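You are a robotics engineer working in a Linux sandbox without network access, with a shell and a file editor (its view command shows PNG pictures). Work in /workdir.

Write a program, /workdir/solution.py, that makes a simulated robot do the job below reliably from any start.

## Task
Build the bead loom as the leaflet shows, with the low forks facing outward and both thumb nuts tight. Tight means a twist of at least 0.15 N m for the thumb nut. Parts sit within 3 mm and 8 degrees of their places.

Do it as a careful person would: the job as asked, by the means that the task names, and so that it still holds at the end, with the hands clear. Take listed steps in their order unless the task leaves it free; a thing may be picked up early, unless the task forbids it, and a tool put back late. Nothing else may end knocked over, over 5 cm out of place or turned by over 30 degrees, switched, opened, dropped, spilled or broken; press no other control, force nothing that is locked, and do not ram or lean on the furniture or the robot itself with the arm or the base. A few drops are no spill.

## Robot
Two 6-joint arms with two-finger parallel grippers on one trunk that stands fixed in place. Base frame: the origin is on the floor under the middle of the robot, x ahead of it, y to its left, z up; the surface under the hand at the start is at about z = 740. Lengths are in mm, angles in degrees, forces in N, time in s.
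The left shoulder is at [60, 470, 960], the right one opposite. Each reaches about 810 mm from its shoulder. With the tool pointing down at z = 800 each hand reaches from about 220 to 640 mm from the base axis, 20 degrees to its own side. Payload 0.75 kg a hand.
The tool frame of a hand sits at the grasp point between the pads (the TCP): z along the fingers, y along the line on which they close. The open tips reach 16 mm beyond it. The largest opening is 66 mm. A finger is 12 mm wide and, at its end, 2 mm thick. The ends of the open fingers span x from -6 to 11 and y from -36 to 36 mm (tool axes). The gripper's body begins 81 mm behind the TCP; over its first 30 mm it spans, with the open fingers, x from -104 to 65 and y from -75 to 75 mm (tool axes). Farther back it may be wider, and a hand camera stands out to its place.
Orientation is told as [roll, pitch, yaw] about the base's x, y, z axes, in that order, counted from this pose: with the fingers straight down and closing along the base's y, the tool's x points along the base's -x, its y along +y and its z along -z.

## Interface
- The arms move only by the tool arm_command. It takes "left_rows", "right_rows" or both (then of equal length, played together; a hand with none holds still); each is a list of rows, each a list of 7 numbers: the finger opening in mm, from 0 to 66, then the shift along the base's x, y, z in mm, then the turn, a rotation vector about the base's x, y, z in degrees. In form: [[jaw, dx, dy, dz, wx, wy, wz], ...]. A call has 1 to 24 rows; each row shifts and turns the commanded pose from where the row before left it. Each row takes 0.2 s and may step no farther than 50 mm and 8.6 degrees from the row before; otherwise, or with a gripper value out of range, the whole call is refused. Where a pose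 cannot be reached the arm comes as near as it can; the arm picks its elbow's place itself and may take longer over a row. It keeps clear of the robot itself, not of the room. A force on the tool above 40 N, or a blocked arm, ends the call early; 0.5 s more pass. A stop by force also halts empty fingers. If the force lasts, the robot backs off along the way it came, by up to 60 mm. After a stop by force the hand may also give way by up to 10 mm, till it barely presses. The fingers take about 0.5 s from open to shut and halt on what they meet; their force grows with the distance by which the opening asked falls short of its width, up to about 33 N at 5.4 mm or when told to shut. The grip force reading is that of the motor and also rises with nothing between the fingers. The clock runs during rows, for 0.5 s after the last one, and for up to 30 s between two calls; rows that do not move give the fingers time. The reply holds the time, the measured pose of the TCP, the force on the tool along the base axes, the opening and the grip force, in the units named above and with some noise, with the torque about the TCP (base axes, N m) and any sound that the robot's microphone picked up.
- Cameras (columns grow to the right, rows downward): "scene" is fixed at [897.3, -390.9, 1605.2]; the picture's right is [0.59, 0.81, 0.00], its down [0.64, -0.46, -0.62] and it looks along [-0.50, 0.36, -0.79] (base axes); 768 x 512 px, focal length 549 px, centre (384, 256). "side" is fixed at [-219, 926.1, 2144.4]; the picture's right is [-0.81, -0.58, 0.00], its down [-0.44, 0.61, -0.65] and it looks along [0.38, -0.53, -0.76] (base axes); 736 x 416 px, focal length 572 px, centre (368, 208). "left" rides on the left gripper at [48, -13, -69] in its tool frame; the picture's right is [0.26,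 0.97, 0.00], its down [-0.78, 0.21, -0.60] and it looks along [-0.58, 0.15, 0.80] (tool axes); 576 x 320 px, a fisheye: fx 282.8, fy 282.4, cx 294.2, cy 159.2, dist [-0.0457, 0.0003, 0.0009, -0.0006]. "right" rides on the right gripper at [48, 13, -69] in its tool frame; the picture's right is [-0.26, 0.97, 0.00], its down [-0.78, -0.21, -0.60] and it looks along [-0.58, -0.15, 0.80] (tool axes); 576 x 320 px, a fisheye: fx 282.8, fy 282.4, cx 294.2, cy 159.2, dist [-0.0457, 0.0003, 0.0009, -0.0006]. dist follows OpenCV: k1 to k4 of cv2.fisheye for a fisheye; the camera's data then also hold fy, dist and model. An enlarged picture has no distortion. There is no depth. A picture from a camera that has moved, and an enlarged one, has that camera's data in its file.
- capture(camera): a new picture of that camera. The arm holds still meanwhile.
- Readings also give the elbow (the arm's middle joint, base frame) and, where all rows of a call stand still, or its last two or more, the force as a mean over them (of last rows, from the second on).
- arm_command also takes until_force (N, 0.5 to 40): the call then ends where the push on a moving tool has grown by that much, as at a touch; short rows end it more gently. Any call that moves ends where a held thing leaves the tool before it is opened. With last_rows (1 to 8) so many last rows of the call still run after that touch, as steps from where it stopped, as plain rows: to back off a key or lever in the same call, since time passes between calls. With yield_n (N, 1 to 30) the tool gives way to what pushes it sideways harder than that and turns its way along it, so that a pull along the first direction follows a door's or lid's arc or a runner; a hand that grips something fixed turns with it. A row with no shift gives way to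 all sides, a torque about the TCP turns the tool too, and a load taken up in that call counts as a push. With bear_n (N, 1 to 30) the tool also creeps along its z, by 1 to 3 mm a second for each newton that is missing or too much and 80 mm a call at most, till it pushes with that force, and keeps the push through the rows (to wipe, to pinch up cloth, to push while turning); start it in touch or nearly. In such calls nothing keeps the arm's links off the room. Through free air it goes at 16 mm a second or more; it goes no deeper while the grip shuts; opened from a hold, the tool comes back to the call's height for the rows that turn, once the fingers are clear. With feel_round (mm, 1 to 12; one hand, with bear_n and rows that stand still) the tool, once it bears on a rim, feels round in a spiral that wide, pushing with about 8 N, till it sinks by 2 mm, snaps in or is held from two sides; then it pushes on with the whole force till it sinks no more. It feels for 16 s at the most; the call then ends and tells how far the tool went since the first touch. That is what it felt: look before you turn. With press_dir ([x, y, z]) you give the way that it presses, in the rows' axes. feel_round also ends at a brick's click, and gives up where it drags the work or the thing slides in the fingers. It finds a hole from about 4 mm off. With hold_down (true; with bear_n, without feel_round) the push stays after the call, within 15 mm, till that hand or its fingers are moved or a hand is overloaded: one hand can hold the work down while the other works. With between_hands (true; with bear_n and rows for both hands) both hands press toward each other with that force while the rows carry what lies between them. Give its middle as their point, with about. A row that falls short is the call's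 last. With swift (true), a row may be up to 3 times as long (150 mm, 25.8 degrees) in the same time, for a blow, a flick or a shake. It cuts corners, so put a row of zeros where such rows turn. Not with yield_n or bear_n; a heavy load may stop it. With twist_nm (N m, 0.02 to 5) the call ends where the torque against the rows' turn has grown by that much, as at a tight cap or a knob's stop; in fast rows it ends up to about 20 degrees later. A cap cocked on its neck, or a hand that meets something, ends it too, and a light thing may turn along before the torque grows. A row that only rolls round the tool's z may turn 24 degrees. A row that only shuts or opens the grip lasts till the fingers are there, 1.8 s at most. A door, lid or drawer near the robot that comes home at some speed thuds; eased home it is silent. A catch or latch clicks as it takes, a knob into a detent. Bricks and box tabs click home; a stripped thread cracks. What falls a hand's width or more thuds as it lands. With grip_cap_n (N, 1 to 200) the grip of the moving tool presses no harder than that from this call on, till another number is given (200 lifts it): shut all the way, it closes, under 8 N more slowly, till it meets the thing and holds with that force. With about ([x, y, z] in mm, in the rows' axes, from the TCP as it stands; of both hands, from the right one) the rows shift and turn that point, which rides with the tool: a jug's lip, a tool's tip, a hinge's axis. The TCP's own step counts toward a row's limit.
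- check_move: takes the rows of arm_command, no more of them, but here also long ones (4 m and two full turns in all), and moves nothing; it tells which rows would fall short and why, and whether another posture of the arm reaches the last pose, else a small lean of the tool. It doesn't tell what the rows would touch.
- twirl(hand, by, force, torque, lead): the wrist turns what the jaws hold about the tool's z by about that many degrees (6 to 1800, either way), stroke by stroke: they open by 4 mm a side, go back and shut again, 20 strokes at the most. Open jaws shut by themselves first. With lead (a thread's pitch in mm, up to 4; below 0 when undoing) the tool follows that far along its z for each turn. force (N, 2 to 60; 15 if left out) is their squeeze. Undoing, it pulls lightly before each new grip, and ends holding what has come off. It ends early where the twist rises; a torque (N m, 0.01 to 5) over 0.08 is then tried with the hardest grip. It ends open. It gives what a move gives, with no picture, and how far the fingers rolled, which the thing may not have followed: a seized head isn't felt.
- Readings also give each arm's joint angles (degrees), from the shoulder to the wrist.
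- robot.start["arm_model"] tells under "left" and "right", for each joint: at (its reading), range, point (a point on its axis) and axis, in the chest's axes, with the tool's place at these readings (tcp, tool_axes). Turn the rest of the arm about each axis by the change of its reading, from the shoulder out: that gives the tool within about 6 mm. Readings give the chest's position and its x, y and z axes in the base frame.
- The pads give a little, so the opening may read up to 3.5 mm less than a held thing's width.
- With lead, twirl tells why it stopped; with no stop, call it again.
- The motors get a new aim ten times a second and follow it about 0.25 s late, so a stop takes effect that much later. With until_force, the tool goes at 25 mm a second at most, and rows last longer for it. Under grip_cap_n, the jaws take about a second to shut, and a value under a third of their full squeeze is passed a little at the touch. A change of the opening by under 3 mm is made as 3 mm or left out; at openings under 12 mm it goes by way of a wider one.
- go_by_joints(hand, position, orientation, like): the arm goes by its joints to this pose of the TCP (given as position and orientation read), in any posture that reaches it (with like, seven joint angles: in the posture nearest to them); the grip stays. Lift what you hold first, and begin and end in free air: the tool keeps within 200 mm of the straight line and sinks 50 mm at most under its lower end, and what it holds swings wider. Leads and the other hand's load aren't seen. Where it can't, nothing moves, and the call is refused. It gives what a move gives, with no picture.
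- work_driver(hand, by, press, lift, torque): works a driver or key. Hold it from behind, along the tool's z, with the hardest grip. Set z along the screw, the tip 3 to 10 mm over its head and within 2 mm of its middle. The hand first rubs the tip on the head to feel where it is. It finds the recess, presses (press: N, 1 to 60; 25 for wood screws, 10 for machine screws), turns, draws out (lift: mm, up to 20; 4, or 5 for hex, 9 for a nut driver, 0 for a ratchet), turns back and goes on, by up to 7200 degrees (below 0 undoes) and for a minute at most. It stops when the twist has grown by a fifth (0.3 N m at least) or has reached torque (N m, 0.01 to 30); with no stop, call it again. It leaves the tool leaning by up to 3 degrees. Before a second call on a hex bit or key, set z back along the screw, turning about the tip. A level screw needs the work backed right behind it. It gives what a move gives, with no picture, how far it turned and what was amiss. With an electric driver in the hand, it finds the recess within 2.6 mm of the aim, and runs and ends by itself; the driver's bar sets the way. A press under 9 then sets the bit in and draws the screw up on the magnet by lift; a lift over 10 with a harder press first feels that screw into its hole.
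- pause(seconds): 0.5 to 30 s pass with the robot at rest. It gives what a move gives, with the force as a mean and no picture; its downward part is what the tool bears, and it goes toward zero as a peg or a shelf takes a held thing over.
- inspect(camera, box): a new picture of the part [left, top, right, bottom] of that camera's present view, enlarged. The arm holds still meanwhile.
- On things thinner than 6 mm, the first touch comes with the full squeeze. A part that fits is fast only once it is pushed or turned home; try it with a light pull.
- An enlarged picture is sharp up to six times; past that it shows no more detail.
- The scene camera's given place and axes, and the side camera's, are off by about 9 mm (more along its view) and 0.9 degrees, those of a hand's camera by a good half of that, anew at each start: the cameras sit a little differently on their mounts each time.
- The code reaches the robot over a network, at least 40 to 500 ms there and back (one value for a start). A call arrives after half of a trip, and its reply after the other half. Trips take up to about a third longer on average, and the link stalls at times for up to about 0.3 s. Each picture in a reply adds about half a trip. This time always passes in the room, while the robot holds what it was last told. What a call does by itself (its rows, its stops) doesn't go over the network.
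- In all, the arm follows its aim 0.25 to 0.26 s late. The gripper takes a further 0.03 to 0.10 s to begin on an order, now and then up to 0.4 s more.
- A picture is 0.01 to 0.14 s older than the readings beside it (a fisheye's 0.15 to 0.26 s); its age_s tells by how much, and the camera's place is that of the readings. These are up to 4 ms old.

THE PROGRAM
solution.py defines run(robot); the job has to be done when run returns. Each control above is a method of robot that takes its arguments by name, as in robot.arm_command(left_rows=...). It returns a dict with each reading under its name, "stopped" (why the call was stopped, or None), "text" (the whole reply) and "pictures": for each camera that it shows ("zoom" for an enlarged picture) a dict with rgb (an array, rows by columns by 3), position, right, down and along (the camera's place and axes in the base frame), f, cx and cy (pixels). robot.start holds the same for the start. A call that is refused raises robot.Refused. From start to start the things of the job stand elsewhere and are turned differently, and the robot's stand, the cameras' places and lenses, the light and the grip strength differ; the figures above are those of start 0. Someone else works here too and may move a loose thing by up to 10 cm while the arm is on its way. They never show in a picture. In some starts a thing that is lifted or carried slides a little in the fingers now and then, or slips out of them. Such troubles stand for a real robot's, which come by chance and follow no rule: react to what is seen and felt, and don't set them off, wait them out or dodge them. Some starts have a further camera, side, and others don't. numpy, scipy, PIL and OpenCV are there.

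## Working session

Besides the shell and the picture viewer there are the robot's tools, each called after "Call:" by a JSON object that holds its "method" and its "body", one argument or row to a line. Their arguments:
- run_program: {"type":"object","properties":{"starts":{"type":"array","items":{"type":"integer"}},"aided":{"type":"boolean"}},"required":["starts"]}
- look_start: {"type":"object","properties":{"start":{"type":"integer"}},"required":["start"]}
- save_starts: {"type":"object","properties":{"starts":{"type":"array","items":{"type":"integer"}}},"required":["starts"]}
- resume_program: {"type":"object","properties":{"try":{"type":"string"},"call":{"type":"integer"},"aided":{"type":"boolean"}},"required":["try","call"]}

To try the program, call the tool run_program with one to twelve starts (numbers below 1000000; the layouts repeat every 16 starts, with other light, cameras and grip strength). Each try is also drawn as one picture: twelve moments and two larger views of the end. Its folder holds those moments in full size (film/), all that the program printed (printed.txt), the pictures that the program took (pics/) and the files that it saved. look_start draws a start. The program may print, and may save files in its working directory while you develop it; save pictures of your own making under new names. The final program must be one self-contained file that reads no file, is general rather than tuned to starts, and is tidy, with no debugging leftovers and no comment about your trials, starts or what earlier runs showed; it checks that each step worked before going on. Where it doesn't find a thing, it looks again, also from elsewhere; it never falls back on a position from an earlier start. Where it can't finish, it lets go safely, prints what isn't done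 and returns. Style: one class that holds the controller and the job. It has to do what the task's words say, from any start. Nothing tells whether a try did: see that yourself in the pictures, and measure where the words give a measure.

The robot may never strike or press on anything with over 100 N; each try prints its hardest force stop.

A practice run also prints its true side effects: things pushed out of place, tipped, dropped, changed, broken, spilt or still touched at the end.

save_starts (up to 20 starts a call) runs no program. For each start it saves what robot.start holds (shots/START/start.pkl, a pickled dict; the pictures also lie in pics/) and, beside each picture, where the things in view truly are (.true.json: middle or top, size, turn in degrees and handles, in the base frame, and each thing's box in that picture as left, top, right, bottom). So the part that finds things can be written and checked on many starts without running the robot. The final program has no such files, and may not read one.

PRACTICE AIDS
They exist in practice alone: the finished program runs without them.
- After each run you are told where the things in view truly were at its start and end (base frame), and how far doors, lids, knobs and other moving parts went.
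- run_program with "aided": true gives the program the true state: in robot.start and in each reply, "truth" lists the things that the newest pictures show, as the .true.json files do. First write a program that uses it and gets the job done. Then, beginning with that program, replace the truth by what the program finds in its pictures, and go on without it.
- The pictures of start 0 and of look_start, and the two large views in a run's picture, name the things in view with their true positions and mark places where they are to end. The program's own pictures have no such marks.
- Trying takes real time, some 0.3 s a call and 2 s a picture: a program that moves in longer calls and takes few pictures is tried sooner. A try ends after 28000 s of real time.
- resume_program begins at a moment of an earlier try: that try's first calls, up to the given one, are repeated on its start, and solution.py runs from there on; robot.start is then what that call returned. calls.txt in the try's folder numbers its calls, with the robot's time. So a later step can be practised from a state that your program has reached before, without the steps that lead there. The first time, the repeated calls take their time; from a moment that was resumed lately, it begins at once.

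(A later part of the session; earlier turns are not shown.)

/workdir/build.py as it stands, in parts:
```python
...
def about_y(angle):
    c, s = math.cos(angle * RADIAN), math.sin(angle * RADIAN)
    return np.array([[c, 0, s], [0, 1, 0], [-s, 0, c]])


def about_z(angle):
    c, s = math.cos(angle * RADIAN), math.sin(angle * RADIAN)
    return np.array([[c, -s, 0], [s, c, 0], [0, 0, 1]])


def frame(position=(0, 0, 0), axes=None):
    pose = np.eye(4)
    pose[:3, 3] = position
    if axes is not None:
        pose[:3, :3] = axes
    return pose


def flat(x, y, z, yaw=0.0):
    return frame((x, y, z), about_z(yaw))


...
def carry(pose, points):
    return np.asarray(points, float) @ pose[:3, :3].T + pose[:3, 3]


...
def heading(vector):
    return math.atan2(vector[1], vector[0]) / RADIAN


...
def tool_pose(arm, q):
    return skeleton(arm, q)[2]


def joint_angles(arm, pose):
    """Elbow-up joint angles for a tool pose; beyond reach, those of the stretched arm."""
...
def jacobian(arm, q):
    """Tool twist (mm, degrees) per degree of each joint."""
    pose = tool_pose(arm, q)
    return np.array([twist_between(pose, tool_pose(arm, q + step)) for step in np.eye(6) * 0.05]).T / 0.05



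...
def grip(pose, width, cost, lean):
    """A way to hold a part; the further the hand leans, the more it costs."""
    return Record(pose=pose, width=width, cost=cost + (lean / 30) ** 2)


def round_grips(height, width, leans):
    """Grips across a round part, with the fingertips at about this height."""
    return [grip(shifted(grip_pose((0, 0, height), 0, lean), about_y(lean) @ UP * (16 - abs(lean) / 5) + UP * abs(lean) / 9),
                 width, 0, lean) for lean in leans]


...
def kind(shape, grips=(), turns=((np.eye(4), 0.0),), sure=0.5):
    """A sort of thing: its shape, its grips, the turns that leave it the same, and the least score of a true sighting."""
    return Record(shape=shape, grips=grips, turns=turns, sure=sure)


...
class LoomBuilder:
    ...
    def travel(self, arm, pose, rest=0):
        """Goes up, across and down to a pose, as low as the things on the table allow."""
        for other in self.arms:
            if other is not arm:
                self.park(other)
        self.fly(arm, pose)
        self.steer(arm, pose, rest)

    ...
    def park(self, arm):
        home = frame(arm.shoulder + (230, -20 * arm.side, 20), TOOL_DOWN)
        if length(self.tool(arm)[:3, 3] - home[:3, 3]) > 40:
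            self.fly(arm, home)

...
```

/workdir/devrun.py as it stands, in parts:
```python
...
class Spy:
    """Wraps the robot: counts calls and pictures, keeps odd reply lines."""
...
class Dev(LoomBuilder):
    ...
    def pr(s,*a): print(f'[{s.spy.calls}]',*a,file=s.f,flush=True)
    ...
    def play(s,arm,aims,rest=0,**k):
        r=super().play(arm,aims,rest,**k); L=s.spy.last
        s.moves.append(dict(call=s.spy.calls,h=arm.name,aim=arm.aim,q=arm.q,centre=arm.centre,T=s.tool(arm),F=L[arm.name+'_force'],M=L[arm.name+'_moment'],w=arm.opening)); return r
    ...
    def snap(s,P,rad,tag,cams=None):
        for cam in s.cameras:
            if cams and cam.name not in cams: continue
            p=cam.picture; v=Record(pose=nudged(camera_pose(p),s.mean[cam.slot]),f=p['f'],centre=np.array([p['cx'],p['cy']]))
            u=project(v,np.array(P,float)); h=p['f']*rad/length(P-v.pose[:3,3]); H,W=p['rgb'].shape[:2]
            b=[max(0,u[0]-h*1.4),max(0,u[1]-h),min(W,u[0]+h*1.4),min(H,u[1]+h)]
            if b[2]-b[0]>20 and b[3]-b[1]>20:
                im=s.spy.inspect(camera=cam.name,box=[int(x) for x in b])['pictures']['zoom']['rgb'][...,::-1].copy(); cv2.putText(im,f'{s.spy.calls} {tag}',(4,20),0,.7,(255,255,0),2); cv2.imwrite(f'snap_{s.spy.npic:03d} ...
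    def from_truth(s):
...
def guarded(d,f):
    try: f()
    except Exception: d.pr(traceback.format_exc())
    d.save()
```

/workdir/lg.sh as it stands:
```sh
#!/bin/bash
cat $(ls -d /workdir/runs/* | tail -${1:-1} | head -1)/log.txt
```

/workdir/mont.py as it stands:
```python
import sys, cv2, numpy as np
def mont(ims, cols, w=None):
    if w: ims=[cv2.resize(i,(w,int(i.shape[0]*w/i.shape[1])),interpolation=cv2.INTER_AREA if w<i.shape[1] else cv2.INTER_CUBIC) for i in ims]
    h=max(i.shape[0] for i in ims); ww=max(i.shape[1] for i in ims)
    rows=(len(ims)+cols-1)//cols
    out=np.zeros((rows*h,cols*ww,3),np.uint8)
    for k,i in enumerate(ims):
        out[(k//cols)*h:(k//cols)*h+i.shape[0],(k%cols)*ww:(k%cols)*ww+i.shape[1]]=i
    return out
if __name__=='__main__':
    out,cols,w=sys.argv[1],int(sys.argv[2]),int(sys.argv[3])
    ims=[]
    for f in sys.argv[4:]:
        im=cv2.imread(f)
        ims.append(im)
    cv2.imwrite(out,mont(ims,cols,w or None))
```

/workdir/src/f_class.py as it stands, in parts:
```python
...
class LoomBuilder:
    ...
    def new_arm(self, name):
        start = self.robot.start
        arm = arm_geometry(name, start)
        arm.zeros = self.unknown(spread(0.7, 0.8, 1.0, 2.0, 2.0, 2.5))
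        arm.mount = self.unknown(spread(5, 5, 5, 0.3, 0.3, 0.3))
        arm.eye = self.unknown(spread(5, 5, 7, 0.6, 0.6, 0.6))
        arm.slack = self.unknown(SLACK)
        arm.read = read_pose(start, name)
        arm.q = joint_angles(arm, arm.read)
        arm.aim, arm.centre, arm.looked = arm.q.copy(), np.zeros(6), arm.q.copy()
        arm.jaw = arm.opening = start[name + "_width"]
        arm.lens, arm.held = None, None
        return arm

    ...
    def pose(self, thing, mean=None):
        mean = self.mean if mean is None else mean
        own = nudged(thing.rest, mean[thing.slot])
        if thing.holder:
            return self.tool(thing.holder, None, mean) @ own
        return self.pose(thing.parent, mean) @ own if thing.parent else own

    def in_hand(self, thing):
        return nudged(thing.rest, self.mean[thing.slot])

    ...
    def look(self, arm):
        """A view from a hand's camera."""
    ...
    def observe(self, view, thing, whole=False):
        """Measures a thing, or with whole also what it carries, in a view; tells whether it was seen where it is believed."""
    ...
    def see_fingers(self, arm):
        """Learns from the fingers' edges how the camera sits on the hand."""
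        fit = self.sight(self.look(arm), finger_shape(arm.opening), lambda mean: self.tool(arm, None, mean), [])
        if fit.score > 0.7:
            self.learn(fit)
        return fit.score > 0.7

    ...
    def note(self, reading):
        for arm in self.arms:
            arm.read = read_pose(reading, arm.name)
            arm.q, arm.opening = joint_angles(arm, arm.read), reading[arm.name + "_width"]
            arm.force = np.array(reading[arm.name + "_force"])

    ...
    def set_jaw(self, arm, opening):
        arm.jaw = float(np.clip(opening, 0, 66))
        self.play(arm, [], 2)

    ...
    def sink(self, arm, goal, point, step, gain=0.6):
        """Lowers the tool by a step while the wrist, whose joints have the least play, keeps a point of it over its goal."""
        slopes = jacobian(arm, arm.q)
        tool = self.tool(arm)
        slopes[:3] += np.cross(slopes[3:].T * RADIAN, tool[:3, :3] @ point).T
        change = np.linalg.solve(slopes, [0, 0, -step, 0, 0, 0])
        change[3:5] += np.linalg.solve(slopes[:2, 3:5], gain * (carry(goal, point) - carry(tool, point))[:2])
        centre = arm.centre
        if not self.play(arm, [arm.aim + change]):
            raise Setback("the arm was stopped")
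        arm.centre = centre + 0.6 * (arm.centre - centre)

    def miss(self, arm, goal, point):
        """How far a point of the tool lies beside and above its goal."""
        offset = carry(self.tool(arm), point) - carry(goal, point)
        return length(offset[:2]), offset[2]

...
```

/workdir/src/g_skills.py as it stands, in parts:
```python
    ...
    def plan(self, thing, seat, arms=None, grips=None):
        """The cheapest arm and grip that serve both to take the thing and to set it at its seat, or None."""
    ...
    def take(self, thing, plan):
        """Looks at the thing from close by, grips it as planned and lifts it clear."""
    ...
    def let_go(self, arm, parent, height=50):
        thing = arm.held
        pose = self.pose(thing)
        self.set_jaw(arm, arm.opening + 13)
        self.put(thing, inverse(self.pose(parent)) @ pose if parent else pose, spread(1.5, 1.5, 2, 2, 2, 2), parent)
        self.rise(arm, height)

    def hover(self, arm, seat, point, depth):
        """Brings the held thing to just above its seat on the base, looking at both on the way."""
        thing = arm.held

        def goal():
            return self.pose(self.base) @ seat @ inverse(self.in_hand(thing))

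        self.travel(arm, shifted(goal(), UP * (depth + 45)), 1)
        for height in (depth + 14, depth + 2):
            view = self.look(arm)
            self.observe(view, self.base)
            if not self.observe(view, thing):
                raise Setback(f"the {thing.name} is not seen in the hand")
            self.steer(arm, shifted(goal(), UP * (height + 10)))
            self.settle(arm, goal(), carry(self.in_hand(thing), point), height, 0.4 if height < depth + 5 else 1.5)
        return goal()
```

View /workdir/v/a.jpg

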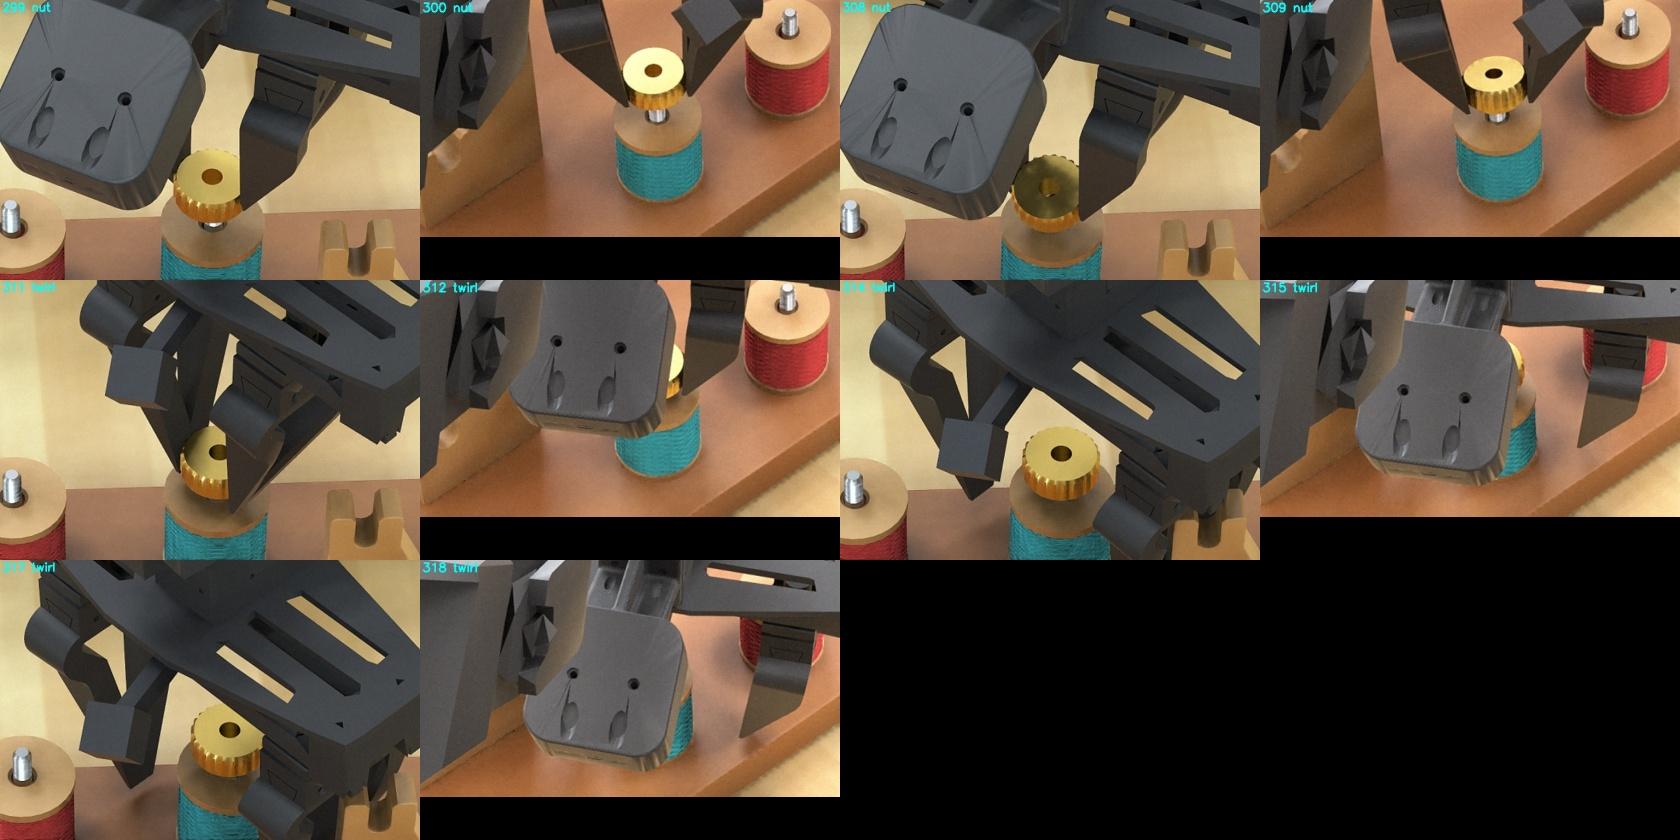

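```bash
cd /workdir; cat > t_mv.py <<'E'
from dev import *
L=pickle.load(open(glob.glob(f'runs/{int(sys.argv[1]):03d}_*/log.pkl')[0],'rb'))
a,b=int(sys.argv[2]),int(sys.argv[3]); prev=None
for m in L['moves']:
    if a<=m['call']<=b:
        if prev: print(m['call'],m['T'][:3,3].round(1),'daim',(m['aim']-prev['aim']).round(2),'dq',(m['q']-prev['q']).round(2),'lag',(m['aim']-m['q']).round(2))
    prev=m
E
python3 t_mv.py 13 56 72; python3 t_mv.py 13 282 298; python3 -c "
import pickle;s=pickle.load(open('shots/9/start.pkl','rb'));print(s['arm_model']['left']['range'])"
```

```text
56 [340.2  64.3 846.5] daim [-0.64  0.54 -1.05  0.5   0.27 -0.27] dq [0.02 0.38 0.01 0.04 0.01 0.  ] lag [-0.08  0.36 -1.36 -0.6   0.2   0.58]
57 [341.8  62.5 844.7] daim [ 0.    0.3   0.21 -0.05 -0.86  0.07] dq [-0.04  0.34 -0.24  0.04 -0.5   0.  ] lag [-0.03  0.32 -0.91 -0.69 -0.16  0.65]
58 [343.6  61.1 844.4] daim [ 0.    0.24  0.16  0.03 -0.37  0.06] dq [-0.19  0.06 -0.07  0.29 -0.55  0.08] lag [ 0.15  0.5  -0.68 -0.94  0.02  0.63]
59 [343.9  61.2 841.9] daim [0.   0.23 0.16 0.17 0.   0.05] dq [-0.02  0.27  0.03 -0.03 -0.21 -0.08] lag [ 0.17  0.46 -0.55 -0.74  0.23  0.76]
60 [342.4  61.8 839.1] daim [0.   0.15 0.1  0.22 0.14 0.03] dq [ 0.    0.35 -0.05  0.25  0.24 -0.01] lag [ 0.17  0.26 -0.4  -0.78  0.13  0.81]
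61 [342.7  61.9 838.5] daim [ 0.    0.12  0.07  0.04 -0.02  0.02] dq [-0.03 -0.01  0.14  0.   -0.23 -0.01] lag [ 0.2   0.39 -0.47 -0.74  0.33  0.84]
62 [341.1  62.9 836.6] daim [0.   0.07 0.04 0.09 0.07 0.01] dq [-0.01  0.2   0.03  0.26  0.31 -0.03] lag [ 0.21  0.26 -0.47 -0.91  0.09  0.88]
63 [341.1  62.9 836.4] daim [ 0.    0.    0.   -0.07 -0.11  0.  ] dq [-0.01  0.01  0.03  0.   -0.02  0.09] lag [ 0.22  0.25 -0.49 -0.99  0.    0.79]
64 [341.1  63.1 836.2] daim [ 0.    0.    0.   -0.07 -0.12  0.  ] dq [-0.01  0.    0.04 -0.   -0.04 -0.  ] lag [ 0.22  0.25 -0.53 -1.05 -0.08  0.79]
65 [342.4  62.4 835.8] daim [ 0.    0.    0.   -0.06 -0.14  0.  ] dq [-0.01 -0.01  0.1  -0.18 -0.53 -0.09] lag [ 0.23  0.26 -0.63 -0.93  0.31  0.88]
66 [342.5  62.4 835.6] daim [0.   0.   0.   0.09 0.08 0.  ] dq [-0.01  0.03 -0.01 -0.   -0.02 -0.01] lag [ 0.24  0.24 -0.63 -0.84  0.41  0.89]
67 [341.7  63.5 834.3] daim [0.   0.   0.   0.1  0.09 0.  ] dq [ 0.02 -0.01  0.3  -0.04 -0.09  0.05] lag [ 0.22  0.25 -0.93 -0.7   0.59  0.84]
68 [341.4  62.4 845.8] daim [ 0.58 -2.29 -1.34 -0.36  1.52 -0.38] dq [ 0.06 -0.82 -0.89  0.09  1.72  0.03] lag [ 0.74 -1.22 -1.37 -1.15  0.38  0.42]
69 [341.4  60.9 846.7] daim [ 0.    0.27  0.19 -0.08 -0.49  0.06] dq [ 0.12 -0.03 -0.14 -0.06 -0.14  0.05] lag [ 0.62 -0.92 -1.05 -1.17  0.04  0.43]
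70 [342.3  60.6 846.9] daim [ 0.    0.3   0.22 -0.2  -0.31  0.07] dq [ 0.05 -0.05  0.04 -0.31 -0.25 -0.12] lag [ 0.58 -0.57 -0.87 -1.06 -0.02  0.62]
71 [342.5  59.  847.1] daim [ 0.    0.31  0.22 -0.07 -0.2   0.07] dq [ 0.11 -0.01 -0.02 -0.06 -0.37  0.07] lag [ 0.47 -0.24 -0.63 -1.07  0.15  0.62]
72 [344.2  59.8 847.2] daim [ 0.    0.32  0.23 -0.17  0.04  0.07] dq [-0.02 -0.01 -0.   -0.54 -0.07 -0.02] lag [ 0.49  0.08 -0.39 -0.7   0.26  0.72]
282 [341.1  63.7 837.4] daim [ 0.    0.57 -1.31  0.11  0.48 -0.51] dq [ 0.    0.47 -0.14  0.04  0.27 -0.34] lag [ 0.1   0.78 -1.97 -0.15  0.72  0.12]
283 [341.6  62.9 833.9] daim [ 0.    0.31  0.18 -0.02 -0.77  0.07] dq [ 0.01  0.47 -0.13 -0.02 -0.33  0.06] lag [ 0.09  0.62 -1.66 -0.15  0.28  0.13]
284 [341.8  62.4 832.1] daim [ 0.    0.19  0.1   0.   -0.44  0.04] dq [-0.02  0.21 -0.02  0.09 -0.24 -0.13] lag [ 0.11  0.6  -1.53 -0.23  0.09  0.3 ]
285 [342.6  61.4 831.6] daim [ 0.    0.13  0.07 -0.01 -0.26  0.03] dq [ 0.02  0.03  0.07 -0.08 -0.5   0.11] lag [ 0.09  0.7  -1.53 -0.16  0.33  0.22]
286 [343.3  60.6 831.4] daim [ 0.    0.13  0.07  0.03 -0.04  0.03] dq [-0.03  0.12 -0.18  0.06 -0.07 -0.05] lag [ 0.12  0.72 -1.28 -0.18  0.37  0.31]
287 [341.6  60.9 827.7] daim [0.   0.13 0.07 0.07 0.13 0.03] dq [0.06 0.41 0.   0.2  0.06 0.07] lag [ 0.06  0.44 -1.21 -0.32  0.44  0.27]
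288 [342.   60.5 827.7] daim [ 0.    0.    0.   -0.16  0.14  0.  ] dq [-0.01 -0.03  0.07  0.01 -0.26  0.01] lag [ 0.07  0.46 -1.28 -0.48  0.85  0.25]
289 [341.3  61.7 827.6] daim [ 0.    0.    0.   -0.14  0.25  0.  ] dq [-0.02  0.09 -0.15  0.02  0.6  -0.09] lag [ 0.08  0.38 -1.13 -0.64  0.49  0.34]
290 [341.3  61.8 827.6] daim [ 0.    0.    0.   -0.15 -0.    0.  ] dq [-0.01 -0.02  0.03 -0.   -0.01 -0.  ] lag [ 0.09  0.39 -1.16 -0.8   0.5   0.34]
291 [341.3  61.8 827.6] daim [ 0.    0.    0.   -0.15 -0.02  0.  ] dq [0. 0. 0. 0. 0. 0.] lag [ 0.09  0.39 -1.16 -0.94  0.49  0.34]
292 [342.4  61.9 827.3] daim [ 0.    0.    0.   -0.15 -0.02  0.  ] dq [-0.03 -0.05  0.14 -0.25 -0.36 -0.18] lag [ 0.12  0.44 -1.3  -0.84  0.83  0.52]
293 [342.9  63.1 827.3] daim [0.   0.   0.   0.05 0.07 0.  ] dq [-0.01  0.07 -0.12 -0.32  0.37 -0.1 ] lag [ 0.12  0.37 -1.18 -0.47  0.54  0.62]
294 [342.6  63.5 827.2] daim [ 0.    0.    0.    0.24 -0.08  0.  ] dq [ 0.02  0.01 -0.01 -0.05  0.15  0.13] lag [ 0.11  0.36 -1.16 -0.17  0.31  0.49]
295 [341.2  63.2 827.3] daim [ 0.    0.    0.    0.24 -0.16  0.  ] dq [-0.01 -0.14  0.24  0.45 -0.15  0.01] lag [ 0.11  0.5  -1.41 -0.38  0.29  0.49]
296 [342.6  61.5 827.5] daim [ 0.    0.    0.   -0.03 -0.22  0.  ] dq [-0.04  0.09 -0.2   0.03 -0.35 -0.12] lag [ 0.15  0.41 -1.21 -0.44  0.42  0.61]
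297 [342.9  61.2 827.3] daim [0.   0.   0.   0.06 0.13 0.  ] dq [ 0.02  0.04 -0.03 -0.04 -0.1   0.05] lag [ 0.13  0.37 -1.18 -0.34  0.65  0.56]
298 [342.8  61.4 827.1] daim [0.   0.   0.   0.06 0.21 0.  ] dq [-0.   -0.02  0.09 -0.   -0.06  0.01] lag [ 0.14  0.39 -1.26 -0.28  0.92  0.55]
[[-175.0, 175.0], [-104.0, 70.0], [0.0, 0.0], [2.0, 178.0], [-175.0, 175.0], [-105.0, 126.0], [-175.0, 175.0]]
```

```bash
cd /workdir; cp solution.py t_install.py; cat > solution.py <<'E'
import sys; sys.path.insert(0,'/workdir')
from devrun import *
def run(robot):
    d=Dev(robot); rng=np.random.default_rng(0)
    def job():
        d.from_truth()
        for a in d.arms: d.park(a)
        a=d.arms[0]
        d.travel(a,flat(380,60,900)@frame(axes=TOOL_DOWN),1)
        def go(dq,dither,rest=0):
            q0=a.q.copy(); p0=a.read[:3,3].copy(); aim=a.aim+dq
            d.play(a,([aim+[0,0,0,0,0,dither]] if dither else [])+[aim],rest)
            return (a.q-q0), a.read[:3,3]-p0
        for dither in (0,1.5,4):
            E=[];X=[]
            for i in range(24):
                dq=np.zeros(6); dq[3:5]=rng.normal(size=2)*.2
                J=jacobian(a,a.q); m,p=go(dq,dither); E.append(p-J[:3]@dq); X.append(np.r_[dq[3:5],m[3:5]])
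            d.pr('dither',dither,'err',np.std(E,0)); d.pr(np.array(X).T)
        for j in range(3):
            out=[]
            for s in [1]*10+[-1]*16+[1]*6:
                dq=np.zeros(6); dq[j]=.12*s; J=jacobian(a,a.q); m,p=go(dq,3); out.append(p@J[:3,j]/(J[:3,j]@J[:3,j]))
            d.pr('joint',j,np.array(out))
    guarded(d,job)
E
python3 -c "import solution"
```

```text
(no output)
```

Call:
{"method": "run_program", "body": {
  "starts": [9],
  "aided": true
}}

```text
start 9: the program ran to its end; ended at 217 s after 172 calls; force stops 0; side effects: none; picture: runs/014_start9/film.png
truly, at the start (base frame, mm): loom base middle [401.0, -8.0, 773.0], turned -92.0 degrees; loom upright middle [493.0, 377.0, 790.0], turned -91.0 degrees; loom upright middle [421.0, 378.0, 790.0], turned -91.0 degrees; loom upright middle [491.0, 281.0, 790.0], turned -91.0 degrees; loom upright middle [419.0, 282.0, 790.0], turned -91.0 degrees; warp roller middle [489.0, -250.0, 761.0], turned -108.0 degrees; spring bar middle [473.0, -298.0, 759.0], turned -108.0 degrees; warp roller middle [458.0, -345.0, 761.0], turned -108.0 degrees; spring bar middle [442.0, -393.0, 759.0], turned -108.0 degrees; teal thread spool middle [301.0, 212.0, 758.0], turned 159.0 degrees; red thread spool middle [556.0, -170.0, 758.0], turned -88.0 degrees; bead cup middle [274.0, -282.0, 754.0], turned -170.0 degrees; thumb nut middle [293.0, 323.0, 746.0], turned 46.0 degrees; thumb nut middle [266.0, -465.0, 746.0], turned -118.0 degrees; parts block middle [456.0, 333.0, 749.0], turned -91.0 degrees; bar cradle middle [465.0, -322.0, 751.0], turned -108.0 degrees
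truly, at the end (base frame, mm): loom base middle [401.0, -8.0, 773.0], turned -92.0 degrees; loom upright middle [493.0, 377.0, 790.0], turned -91.0 degrees; loom upright middle [421.0, 378.0, 790.0], turned -91.0 degrees; loom upright middle [491.0, 281.0, 790.0], turned -91.0 degrees; loom upright middle [419.0, 282.0, 790.0], turned -91.0 degrees; warp roller middle [489.0, -250.0, 761.0], turned -108.0 degrees; spring bar middle [473.0, -298.0, 759.0], turned -108.0 degrees; warp roller middle [458.0, -345.0, 761.0], turned -108.0 degrees; spring bar middle [442.0, -393.0, 759.0], turned -108.0 degrees; teal thread spool middle [301.0, 212.0, 758.0], turned 159.0 degrees; red thread spool middle [556.0, -170.0, 758.0], turned -88.0 degrees; bead cup middle [274.0, -282.0, 754.0], turned -170.0 degrees; thumb nut middle [293.0, 323.0, 746.0], turned 46.0 degrees; thumb nut middle [266.0, -465.0, 746.0], turned -118.0 degrees; parts block middle [456.0, 333.0, 749.0], turned -91.0 degrees; leaflet middle [713.0, 18.0, 873.0], turned -84.0 degrees
```

```bash
cd /workdir; ./lg.sh | head -30
```

```text
[28] dither 0 err [0.7  0.45 0.17]
[28] [[ 0.03  0.13 -0.11  0.26 -0.14 -0.12 -0.47 -0.25 -0.11  0.08 -0.03 -0.13  0.18 -0.15 -0.09 -0.2  -0.03  0.04 -0.13  0.16 -0.25  0.27  0.05  0.29]
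 [-0.03  0.02  0.07  0.19 -0.25  0.01 -0.04 -0.15 -0.06  0.21  0.27  0.07  0.02 -0.18  0.04 -0.04  0.11  0.07 -0.03  0.3   0.3   0.16 -0.06  0.39]
 [ 0.   -0.02  0.    0.06 -0.08  0.   -0.46  0.   -0.02  0.    0.   -0.01  0.   -0.08  0.06 -0.16 -0.02  0.   -0.43 -0.   -0.02  0.1   0.08  0.08]
 [ 0.13 -0.17  0.07 -0.07 -0.05  0.05 -0.1   0.05 -0.17  0.06  0.03  0.51  0.06 -0.06 -0.09 -0.03 -0.21 -0.    0.09 -0.11  0.51  0.23  0.11  0.09]]
[52] dither 1.5 err [0.79 0.82 0.29]
[52] [[ 0.36  0.07 -0.   -0.26  0.09 -0.24 -0.09  0.35  0.07  0.32  0.13  0.01  0.2   0.36 -0.13  0.01  0.04 -0.08 -0.26  0.12 -0.15 -0.06 -0.09  0.05]
 [ 0.26 -0.24  0.13  0.08  0.14 -0.13 -0.23 -0.1  -0.05  0.26 -0.44  0.14 -0.12 -0.26  0.19  0.4  -0.13 -0.22  0.13  0.26  0.34  0.31 -0.15  0.21]
 [ 0.5   0.08  0.05 -0.3   0.04 -0.04 -0.05  0.36  0.03  0.13  0.22  0.11  0.11  0.54 -0.22 -0.04  0.03 -0.07 -0.08 -0.04 -0.08 -0.   -0.13 -0.03]
 [ 0.49 -0.49  0.43 -0.08  0.25 -0.38  0.25 -0.65  0.35 -0.24  0.07 -0.29  0.43 -0.41 -0.05  0.96 -0.43 -0.55  0.8   0.28 -0.18 -0.04  0.22  0.34]]
[76] dither 4 err [0.48 0.55 0.31]
[76] [[ 0.03 -0.27  0.1  -0.03  0.17 -0.14 -0.45 -0.12 -0.02  0.14  0.28  0.17  0.16  0.02 -0.03 -0.28 -0.11 -0.21  0.07 -0.    0.28 -0.47  0.07  0.07]
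 [-0.12 -0.28  0.2  -0.21 -0.26  0.12  0.08  0.02  0.04 -0.15  0.15  0.23  0.17 -0.29 -0.15  0.05 -0.21  0.05  0.26  0.21  0.23  0.25  0.08  0.08]
 [ 0.19 -0.32  0.05 -0.18  0.11  0.1  -0.77  0.06  0.15  0.04  0.21  0.15  0.23  0.1  -0.06 -0.37 -0.11 -0.43  0.03  0.16  0.33 -0.42 -0.02 -0.01]
 [-0.19 -0.39  0.48 -0.22 -0.34  0.03  0.16 -0.04 -0.01 -0.17 -0.15  0.72  0.03 -0.32  0.2   0.06 -0.32  0.02  0.27  0.16  0.36  0.04 -0.15  0.54]]
[108] joint 0 [ 0.09  0.07  0.14  0.06  0.04  0.21  0.15  0.11  0.11  0.07  0.01  0.05  0.03 -0.15 -0.14 -0.25  0.02 -0.02 -0.12 -0.13 -0.14 -0.17 -0.12 -0.13  0.03 -0.19  0.01 -0.05 -0.    0.07  0.
  0.06]
[140] joint 1 [ 0.01  0.02  0.01  0.01  0.15  0.09  0.09  0.11  0.33  0.01  0.02  0.17  0.01 -0.01 -0.08 -0.23  0.12 -0.01 -0.03 -0.02 -0.03 -0.07 -0.4  -0.02 -0.01 -0.02 -0.03 -0.03 -0.02 -0.01 -0.03
 -0.01]
[172] joint 2 [-0.09  0.02  0.04  0.12  0.02  0.2   0.29  0.1   0.02  0.04 -0.1   0.07 -0.01 -0.07  0.05 -0.05 -0.02 -0.05 -0.14 -0.11 -0.47 -0.1  -0.1  -0.1  -0.02  0.02 -0.06 -0.03  0.01  0.02  0.15
  0.23]
[172] left zeros [0. 0. 0. 0. 0. 0.] mount [0. 0. 0. 0. 0. 0.] eye [0. 0. 0. 0. 0. 0.]
[172] right zeros [0. 0. 0. 0. 0. 0.] mount [0. 0. 0. 0. 0. 0.] eye [0. 0. 0. 0. 0. 0.]
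[172] base [401.  -8. 740.] [  0.   0. -92.]
[172] parts block [456.1 333.5 740. ] [  0.   0. -91.]
[172] bar cradle [ 465.5 -321.5  740. ] [   0.    0. -108.]
[172] teal spool [301. 212. 740.] [  0.   0. 159.]
[172] red spool [ 556. -170.  740.] [  0.   0. -88.]
[172] thumb nut [293. 323. 740.] [ 0.  0. 46.]
[172] thumb nut [ 266. -465.  740.] [   0.    0. -118.]
```

```bash
cd /workdir; python3 - <<'E'
import pickle
for s in range(16):
    st=pickle.load(open(f'shots/{s}/start.pkl','rb')); print(s,st['left_position'],st['left_orientation'],st['right_position'],st['right_orientation'])
E
cat >> devrun.py <<'E'
def checkpoint(d):
    pickle.dump({k:v for k,v in d.__dict__.items() if k not in('robot','spy','f','moves')},open(f'ck_{d.spy.calls}.pkl','wb')); d.pr('CHECKPOINT',d.spy.calls)
def restore(robot,run,call):
    d=Dev.__new__(Dev); d.__dict__.update(pickle.load(open(glob.glob(f'/workdir/runs/{run:03d}_*/ck_{call}.pkl')[0],'rb')))
    d.f=open('log.txt','w'); d.robot=d.spy=Spy(robot,d.pr); d.spy.calls=call; d.moves=[]; os.makedirs('fits',exist_ok=True); return d
E
```

```text
0 [418.5, 305.9, 1014.2] [0.6, 1.1, -0.1] [346.2, -63.5, 1022.4] [-1.0, 0.8, 0.4]
1 [392.0, 364.5, 1085.2] [0.4, 1.1, -0.1] [285.1, -44.0, 1050.9] [-1.1, 0.6, 0.4]
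2 [327.1, 716.4, 1064.2] [-1.0, 1.3, 0.2] [315.7, -158.4, 1034.1] [-0.9, 0.7, 0.3]
3 [312.8, 164.8, 1041.7] [0.8, 0.7, -0.1] [340.6, -89.5, 1014.9] [-1.1, 0.8, 0.4]
4 [381.7, 275.9, 1053.1] [0.6, 1.0, -0.2] [337.9, -101.6, 1038.1] [-1.0, 0.8, 0.3]
5 [332.5, 120.8, 1006.1] [1.0, 0.7, -0.2] [270.8, -100.0, 1053.8] [-1.1, 0.7, 0.3]
6 [404.7, 250.5, 990.5] [0.7, 1.1, -0.1] [344.0, -72.6, 980.4] [-1.0, 0.7, 0.3]
7 [350.9, 227.0, 1043.2] [0.8, 1.0, -0.1] [335.2, -108.8, 1008.9] [-0.9, 0.8, 0.3]
8 [434.7, 266.1, 983.0] [0.6, 1.0, -0.2] [279.4, -71.2, 1068.1] [-1.1, 0.7, 0.3]
9 [344.8, 236.6, 1075.6] [0.8, 0.8, -0.2] [285.1, -40.3, 1038.9] [-1.0, 0.6, 0.5]
10 [418.9, 421.4, 1026.8] [0.2, 1.2, -0.1] [351.2, -9.4, 976.2] [-1.2, 0.8, 0.5]
11 [284.2, 755.0, 1024.0] [-1.2, 1.0, 0.2] [282.9, -54.2, 1043.0] [-1.1, 0.6, 0.3]
12 [372.1, 189.2, 985.0] [0.8, 1.0, -0.2] [266.5, -111.4, 1062.6] [-1.1, 0.6, 0.3]
13 [316.4, 157.4, 1035.5] [1.0, 0.8, -0.2] [280.0, -69.5, 1049.9] [-1.1, 0.7, 0.4]
14 [428.8, 325.5, 1000.6] [0.5, 1.1, -0.1] [280.3, -69.3, 1081.3] [-1.1, 0.6, 0.3]
15 [393.3, 382.6, 1010.8] [0.2, 1.1, -0.1] [350.4, -16.4, 952.4] [-1.2, 0.8, 0.5]
```

```bash
cd /workdir; python3 - <<'E'
s=open('src/f_class.py').read()
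s=s.replace("""        arm.aim, arm.centre, arm.looked = arm.q.copy(), np.zeros(6), arm.q.copy()
""","""        arm.aim = joint_angles(arm, frame(arm.read[:3, 3] + UP * 6, TOOL_DOWN))
        arm.centre, arm.looked = arm.aim - arm.q, arm.q
""")
s=s.replace("""        if not self.play(arm, [arm.aim + change]):
            raise""","""        wiggle = [arm.aim + change + (0, 0, 0, 0, 0, 2.5)] if step < 1 else []
        if not self.play(arm, wiggle + [arm.aim + change]):
            raise""")
open('src/f_class.py','w').write(s)
s=open('src/g_skills.py').read()
s=s.replace("0.4 if height < depth + 5 else 1.5","0.6 if height < depth + 5 else 1.5")
open('src/g_skills.py','w').write(s)
E
cat > solution.py <<'E'
import sys; sys.path.insert(0,'/workdir')
from devrun import *
def run(robot):
    d=Dev(robot)
    def job():
        d.from_truth()
        for a in d.arms: d.park(a)
        a=d.arms[0]
        for j in (66,36):
            d.set_jaw(a,j); d.see_fingers(a)
        a.jaw=66
        B=d.pose(d.base)
        for spin,lean,up in ((0,30,170),(80,10,130),(-80,20,130)):
            P=np.array([B[0,3]-20,B[1,3]-60*a.side,TABLE+PLATE]); R=about_z(heading(P-a.shoulder))@about_y(-lean)@about_z(spin)@TOOL_DOWN
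            d.travel(a,frame(P-R[:,2]*up,R),1); d.observe(d.look(a),d.base)
        def install(th,seat,point,depth,tag,grips=None,n=16,q6=None):
            p=d.plan(th,d.pose(d.base)@seat,grips=grips); a=p.arm
            if q6: p.end=min((t for t,_ in th.kind.turns),key=lambda t:abs(joint_angles(a,d.pose(d.base)@seat@t@p.grip.pose)[5]-q6))
            d.take(th,p); d.pr('width',a.opening); pt=np.array(point,float)
            goal=d.hover(a,seat@p.end,pt,depth); q=carry(d.in_hand(th),pt); P=carry(goal,q)+UP*depth
            for i in range(n):
                b,h=d.miss(a,goal,q); d.pr('   down',round(b,2),round(h,1),a.force,'lag',a.aim-a.q)
                if h<.7: break
                d.sink(a,goal,q,2.5 if h>depth-6 else min(8,h),.5 if h>depth else 0)
            return a,goal,q
        a,_,_=install(d.spools['teal'],flat(*STUDS['teal'],PLATE+2),(0,0,0),47,'teal'); d.let_go(a,d.base,60); d.observe(d.look(a),d.spools['teal'])
        th=d.nuts[0] if d.pose(d.nuts[0])[1,3]>0 else d.nuts[1]
        a,goal,q=install(th,flat(*STUDS['teal'],STUD_TOP-4),(0,0,0),4,'nut',grips=round_grips(3,24,[0]),n=0,q6=135)
        checkpoint(d); pickle.dump((goal,q),open('goal.pkl','wb'))
        P=carry(goal,q)+UP*4
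        def st(tag):
            L=d.spy.last; d.pr(tag,np.round(d.miss(a,goal,q),2),'q6',round(a.q[5],1),'F',a.force,'M',L['left_moment'],'lag',a.aim-a.q,'w',a.opening,L['left_grip_force'])
        def roll(by,step=24,**k):
            n=int(abs(by)/step+.999); ax=tool_pose(a,a.aim)[:3,2]*by/n
            r=d.spy.arm_command(left_rows=[[float(a.jaw),0,0,0,*ax]]*n,**k); d.note(r); a.aim=a.aim+[0,0,0,0,0,by*a.side]
        for i in range(5):
            h=d.miss(a,goal,q)[1]; d.sink(a,goal,q,2.2,.5 if h>4 else 0); st('down')
            if h<4.5 and a.force[2]>4: break
        d.snap(P,30,'set')
        for k in range(3):
            for i in range(3): roll(90); st('roll')
            d.snap(P,30,'rolled')
            d.set_jaw(a,33); st('open'); roll(-270); st('back'); d.observe(d.look(a),d.base); d.snap(P,30,'back'); d.set_jaw(a,0); st('shut')
        checkpoint(d)
    guarded(d,job)
E
python3 -c "import solution"
```

```text
(no output)
```

Call:
{"method": "run_program", "body": {
  "starts": [9],
  "aided": true
}}

```text
start 9: the program ran to its end; ended at 180 s after 146 calls; force stops 0; side effects: w loom nut is still touched; picture: runs/015_start9/film.png
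truly, at the start (base frame, mm): loom base middle [401.0, -8.0, 773.0], turned -92.0 degrees; loom upright middle [493.0, 377.0, 790.0], turned -91.0 degrees; loom upright middle [421.0, 378.0, 790.0], turned -91.0 degrees; loom upright middle [491.0, 281.0, 790.0], turned -91.0 degrees; loom upright middle [419.0, 282.0, 790.0], turned -91.0 degrees; warp roller middle [489.0, -250.0, 761.0], turned -108.0 degrees; spring bar middle [473.0, -298.0, 759.0], turned -108.0 degrees; warp roller middle [458.0, -345.0, 761.0], turned -108.0 degrees; spring bar middle [442.0, -393.0, 759.0], turned -108.0 degrees; teal thread spool middle [301.0, 212.0, 758.0], turned 159.0 degrees; red thread spool middle [556.0, -170.0, 758.0], turned -88.0 degrees; bead cup middle [274.0, -282.0, 754.0], turned -170.0 degrees; thumb nut middle [293.0, 323.0, 746.0], turned 46.0 degrees; thumb nut middle [266.0, -465.0, 746.0], turned -118.0 degrees; parts block middle [456.0, 333.0, 749.0], turned -91.0 degrees; bar cradle middle [465.0, -322.0, 751.0], turned -108.0 degrees
truly, at the end (base frame, mm): loom base middle [400.0, -7.0, 773.0], turned -92.0 degrees; loom upright middle [493.0, 377.0, 790.0], turned -91.0 degrees; loom upright middle [421.0, 378.0, 790.0], turned -91.0 degrees; loom upright middle [491.0, 281.0, 790.0], turned -91.0 degrees; loom upright middle [419.0, 282.0, 790.0], turned -91.0 degrees; warp roller middle [489.0, -250.0, 761.0], turned -108.0 degrees; spring bar middle [473.0, -298.0, 759.0], turned -108.0 degrees; warp roller middle [458.0, -345.0, 761.0], turned -108.0 degrees; spring bar middle [442.0, -393.0, 759.0], turned -108.0 degrees; teal thread spool middle [340.0, 63.0, 778.0], turned 142.0 degrees; red thread spool middle [556.0, -170.0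, 758.0], turned -88.0 degrees; bead cup middle [274.0, -282.0, 754.0], turned -170.0 degrees; thumb nut middle [341.0, 63.0, 806.0], turned 61.0 degrees; thumb nut middle [266.0, -465.0, 746.0], turned -118.0 degrees; parts block middle [456.0, 333.0, 749.0], turned -91.0 degrees; bar cradle middle [465.0, -322.0, 751.0], turned -108.0 degrees
```

```bash
cd /workdir; ./lg.sh | grep -v " fit" | head -70 | cut -c1-200; R=$(ls -d runs/* | tail -1); python3 mont.py v/a.jpg 4 420 $R/snap*
```

```text
[15] plan teal spool ('left', np.float64(0.0), 33, array([0., 0., 0.]), array([55., 41., 81., -0., 58., -7.])) 0.0 s
[27]   settle True 0 [ 0.54 -0.09] rot [-0.7  0.8  3.1] 8 calls
[31] width 32.4
[40]   settle True 61 [ 0.86 60.57] rot [0.8 0.1 0.5] 5 calls
[52]   settle True 49 [ 0.31 48.38] rot [-0.5 -0.2  0.4] 10 calls
[52]    down 0.31 48.4 [-2.   2.6  1.4] lag [-0.1  -0.61 -0.24 -0.16 -0.16 -0.3 ]
[53]    down 0.51 47.6 [-0.6  0.9  2.5] lag [-0.08 -0.48 -0.12 -0.15 -0.38 -0.25]
[54]    down 1.24 45.2 [-0.3 -0.2  3.1] lag [-0.07 -0.54  0.   -0.1  -0.29 -0.15]
[55]    down 0.82 44.3 [-1.8  2.5  5. ] lag [-0.07 -0.38  0.05 -0.1  -0.59 -0.11]
[56]    down 1.79 41.7 [ 0.3 -1.6  1.8] lag [-0.08 -0.44  0.14 -0.12 -0.43 -0.13]
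[57]    down 1.42 37.5 [ 0.6 -1.2  5.2] lag [-0.1  -0.67  0.2  -0.09 -0.45 -0.06]
[58]    down 1.19 30.2 [-0.1 -1.2  3.9] lag [-0.06 -0.47 -0.02 -0.08 -0.41  0.07]
[59]    down 0.65 24.2 [-0.2 -0.6  6. ] lag [-0.08 -0.19 -0.11 -0.2  -0.59  0.22]
[60]    down 0.81 15.8 [0.1 0.  3.4] lag [-0.13 -0.09 -0.39 -0.18 -0.4   0.34]
[61]    down 1.19 6.5 [ 0.4 -1.6  3. ] lag [-0.14 -0.26 -0.36 -0.16 -0.36  0.32]
[62]    down 1.19 0.4 [ 0.3 -0.7  4.1] lag [-0.16 -0.22 -0.35 -0.16 -0.42  0.3 ]
[67] plan thumb nut ('left', np.float64(0.7), 24, array([0., 0., 0.]), array([55., 38., 80.,  0., 62., 38.])) 0.0 s
[77]   settle True 0 [1.12 0.46] rot [ 0.3  0.  -0.3] 6 calls
[81] width 22.4
[90]   settle True 18 [ 1.25 16.44] rot [ 0.4 -0.5  0.8] 5 calls
[107]   settle True 6 [0.3  3.75] rot [-0.9  0.1  0.7] 15 calls
[107] CHECKPOINT 107
[108] down [0.66 3.47] q6 129.9 F [-2.   2.8  2. ] M [0.09, -0.02, 0.1] lag [-0.07 -0.66 -0.25  0.04 -0.18 -0.27] w 22.4 24.9
[109] down [1.72 2.5 ] q6 130.0 F [0.2 0.2 2.6] M [0.08, 0.04, 0.08] lag [-0.09 -0.49 -0.29  0.07  0.05 -0.3 ] w 22.4 25.0
[110] down [2.   2.14] q6 129.9 F [ 0.9 -1.3  3.3] M [0.09, 0.03, 0.06] lag [-0.06 -0.33 -0.2  -0.03 -0.13 -0.19] w 22.4 24.8
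[111] down [2.01 2.  ] q6 129.9 F [ 0.5 -1.2  4.5] M [0.1, 0.08, 0.06] lag [-0.07 -0.19 -0.04  0.03 -0.5  -0.17] w 22.4 25.4
[114] roll [ 0.89 -1.77] q6 40.3 F [-2.7  3.   3.4] M [-0.21, 0.04, 0.14] lag [-0.12 -0.48 -0.3  -0.07 -0.13 -0.57] w 22.4 25.4
[115] roll [ 0.27 -2.07] q6 -49.7 F [ 0.4 -1.4  2.6] M [-0.01, 0.12, 0.18] lag [-0.1  -0.48 -0.36 -0.   -0.   -0.49] w 22.4 24.8
[116] roll [ 1.27 -2.11] q6 -139.8 F [-2.1  2.1  1.1] M [-0.06, 0.05, 0.09] lag [-0.05 -0.55 -0.23 -0.15 -0.04 -0.47] w 22.4 24.7
[119] open [ 1.09 -2.27] q6 -140.3 F [-1.8  3.3  1.5] M [-0.12, 0.0, 0.09] lag [-0.04 -0.52 -0.33 -0.02 -0.1   0.08] w 33.2 0.1
[120] back [ 1.46 -3.  ] q6 129.0 F [ 1.8 -3.4  1.2] M [0.06, 0.08, -0.07] lag [-0.06 -0.57 -0.38  0.07  0.17  0.8 ] w 33.2 0.0
[124] shut [ 0.56 -3.65] q6 129.5 F [-1.3  1.7  0.6] M [-0.24, -0.08, 0.01] lag [-0.1  -0.56 -0.56  0.07  0.25  0.24] w 22.4 25.0
[125] roll [ 1.13 -3.87] q6 40.3 F [ 1.2 -3.1  0.5] M [-0.22, 0.08, 0.17] lag [-0.02 -0.61 -0.5  -0.07  0.5  -0.56] w 22.4 24.9
[126] roll [ 0.08 -4.15] q6 -49.5 F [ 1.  -2.6  1.1] M [-0.02, 0.03, 0.11] lag [-0.07 -0.62 -0.55 -0.15  0.41 -0.75] w 22.4 25.0
[127] roll [ 0.42 -4.18] q6 -139.7 F [-0.5  0.3  0.3] M [-0.25, -0.1, 0.06] lag [-0.08 -0.66 -0.48 -0.11  0.17 -0.56] w 22.4 24.7
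[130] open [ 1.93 -4.15] q6 -140.3 F [-3.9  7.6  1.6] M [-0.13, -0.02, 0.14] lag [-0.08 -0.71 -0.39 -0.1  -0.43  0.1 ] w 33.5 0.0
[131] back [ 0.64 -4.76] q6 128.8 F [-0.8  0.7  1.2] M [0.1, 0.06, -0.06] lag [-0.11 -0.7  -0.53 -0.    0.02  0.95] w 33.5 0.0
[135] shut [ 0.6 -5. ] q6 129.6 F [-1.6  1.   1.8] M [-0.04, 0.0, -0.11] lag [-0.11 -0.71 -0.59  0.11  0.14  0.2 ] w 22.4 24.5
[136] roll [ 0.31 -4.85] q6 40.6 F [ 0.4 -0.5  0.5] M [-0.04, -0.05, 0.11] lag [-0.11 -0.8  -0.37  0.04  0.18 -0.87] w 22.4 24.6
[137] roll [ 1.   -5.12] q6 -49.9 F [-1.   0.9 -0.2] M [-0.01, -0.11, 0.06] lag [-0.13 -0.8  -0.44 -0.27  0.24 -0.37] w 22.4 24.9
[138] roll [ 1.02 -5.22] q6 -139.5 F [-1.1  0.2  2.5] M [-0.15, 0.07, 0.13] lag [-0.17 -0.79 -0.47 -0.09 -0.02 -0.75] w 22.4 25.0
[141] open [ 0.9  -5.22] q6 -140.5 F [-4.2  5.3  0.3] M [-0.05, -0.15, 0.06] lag [-0.14 -0.85 -0.36 -0.1  -0.13  0.31] w 33.5 0.0
[142] back [ 0.93 -5.37] q6 128.6 F [ 1.7 -1.6  0. ] M [0.08, 0.02, -0.08] lag [-0.12 -0.84 -0.41 -0.04 -0.14  1.16] w 33.5 0.1
[146] shut [ 0.24 -5.46] q6 129.4 F [ 2.1 -3.9  0.5] M [0.04, 0.2, -0.09] lag [-0.13 -0.89 -0.36  0.06 -0.1   0.42] w 22.4 24.9
[146] CHECKPOINT 146
[146] left zeros [-1.97 -0.25  0.01  7.73 -1.34  1.06] mount [-1.96  7.14 -0.73 -0.21  0.05  0.35] eye [ 2.42 -4.34  4.3   0.33  0.02 -0.06]
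[146] right zeros [0. 0. 0. 0. 0. 0.] mount [0. 0. 0. 0. 0. 0.] eye [0. 0. 0. 0. 0. 0.]
[146] base [400.6  -8.3 740. ] [ -0.    0.  -92.2]
[146] parts block [456.1 333.5 740. ] [  0.   0. -91.]
[146] bar cradle [ 465.5 -321.5  740. ] [   0.    0. -108.]
[146] teal spool [341.5  62.8 760. ] [  0.   -1.9 -61.6]
[146] red spool [ 556. -170.  740.] [  0.   0. -88.]
[146] thumb nut [341.2  62.1 797.5] [-0.5  0.6 73. ]
[146] thumb nut [ 266. -465.  740.] [   0.    0. -118.]
[146] bead cup [ 274. -282.  740.] [   0.    0. -170.]
[146] upright [491.2 284.9 758. ] [  0.   0. -91.]
[146] upright [419.2 286.1 758. ] [  0.   0. -91.]
[146] upright [492.9 380.9 758. ] [  0.   0. -91.]
[146] upright [420.9 382.1 758. ] [  0.   0. -91.]
[146] warp roller [ 488.7 -250.2  761. ] [   0.    0. -108.]
[146] warp roller [ 457.8 -345.3  761. ] [   0.    0. -108.]
[146] spring bar [ 473.2 -297.7  759. ] [   0.    0. -108.]
[146] spring bar [ 442.3 -392.8  759. ] [   0.    0. -108.]
```

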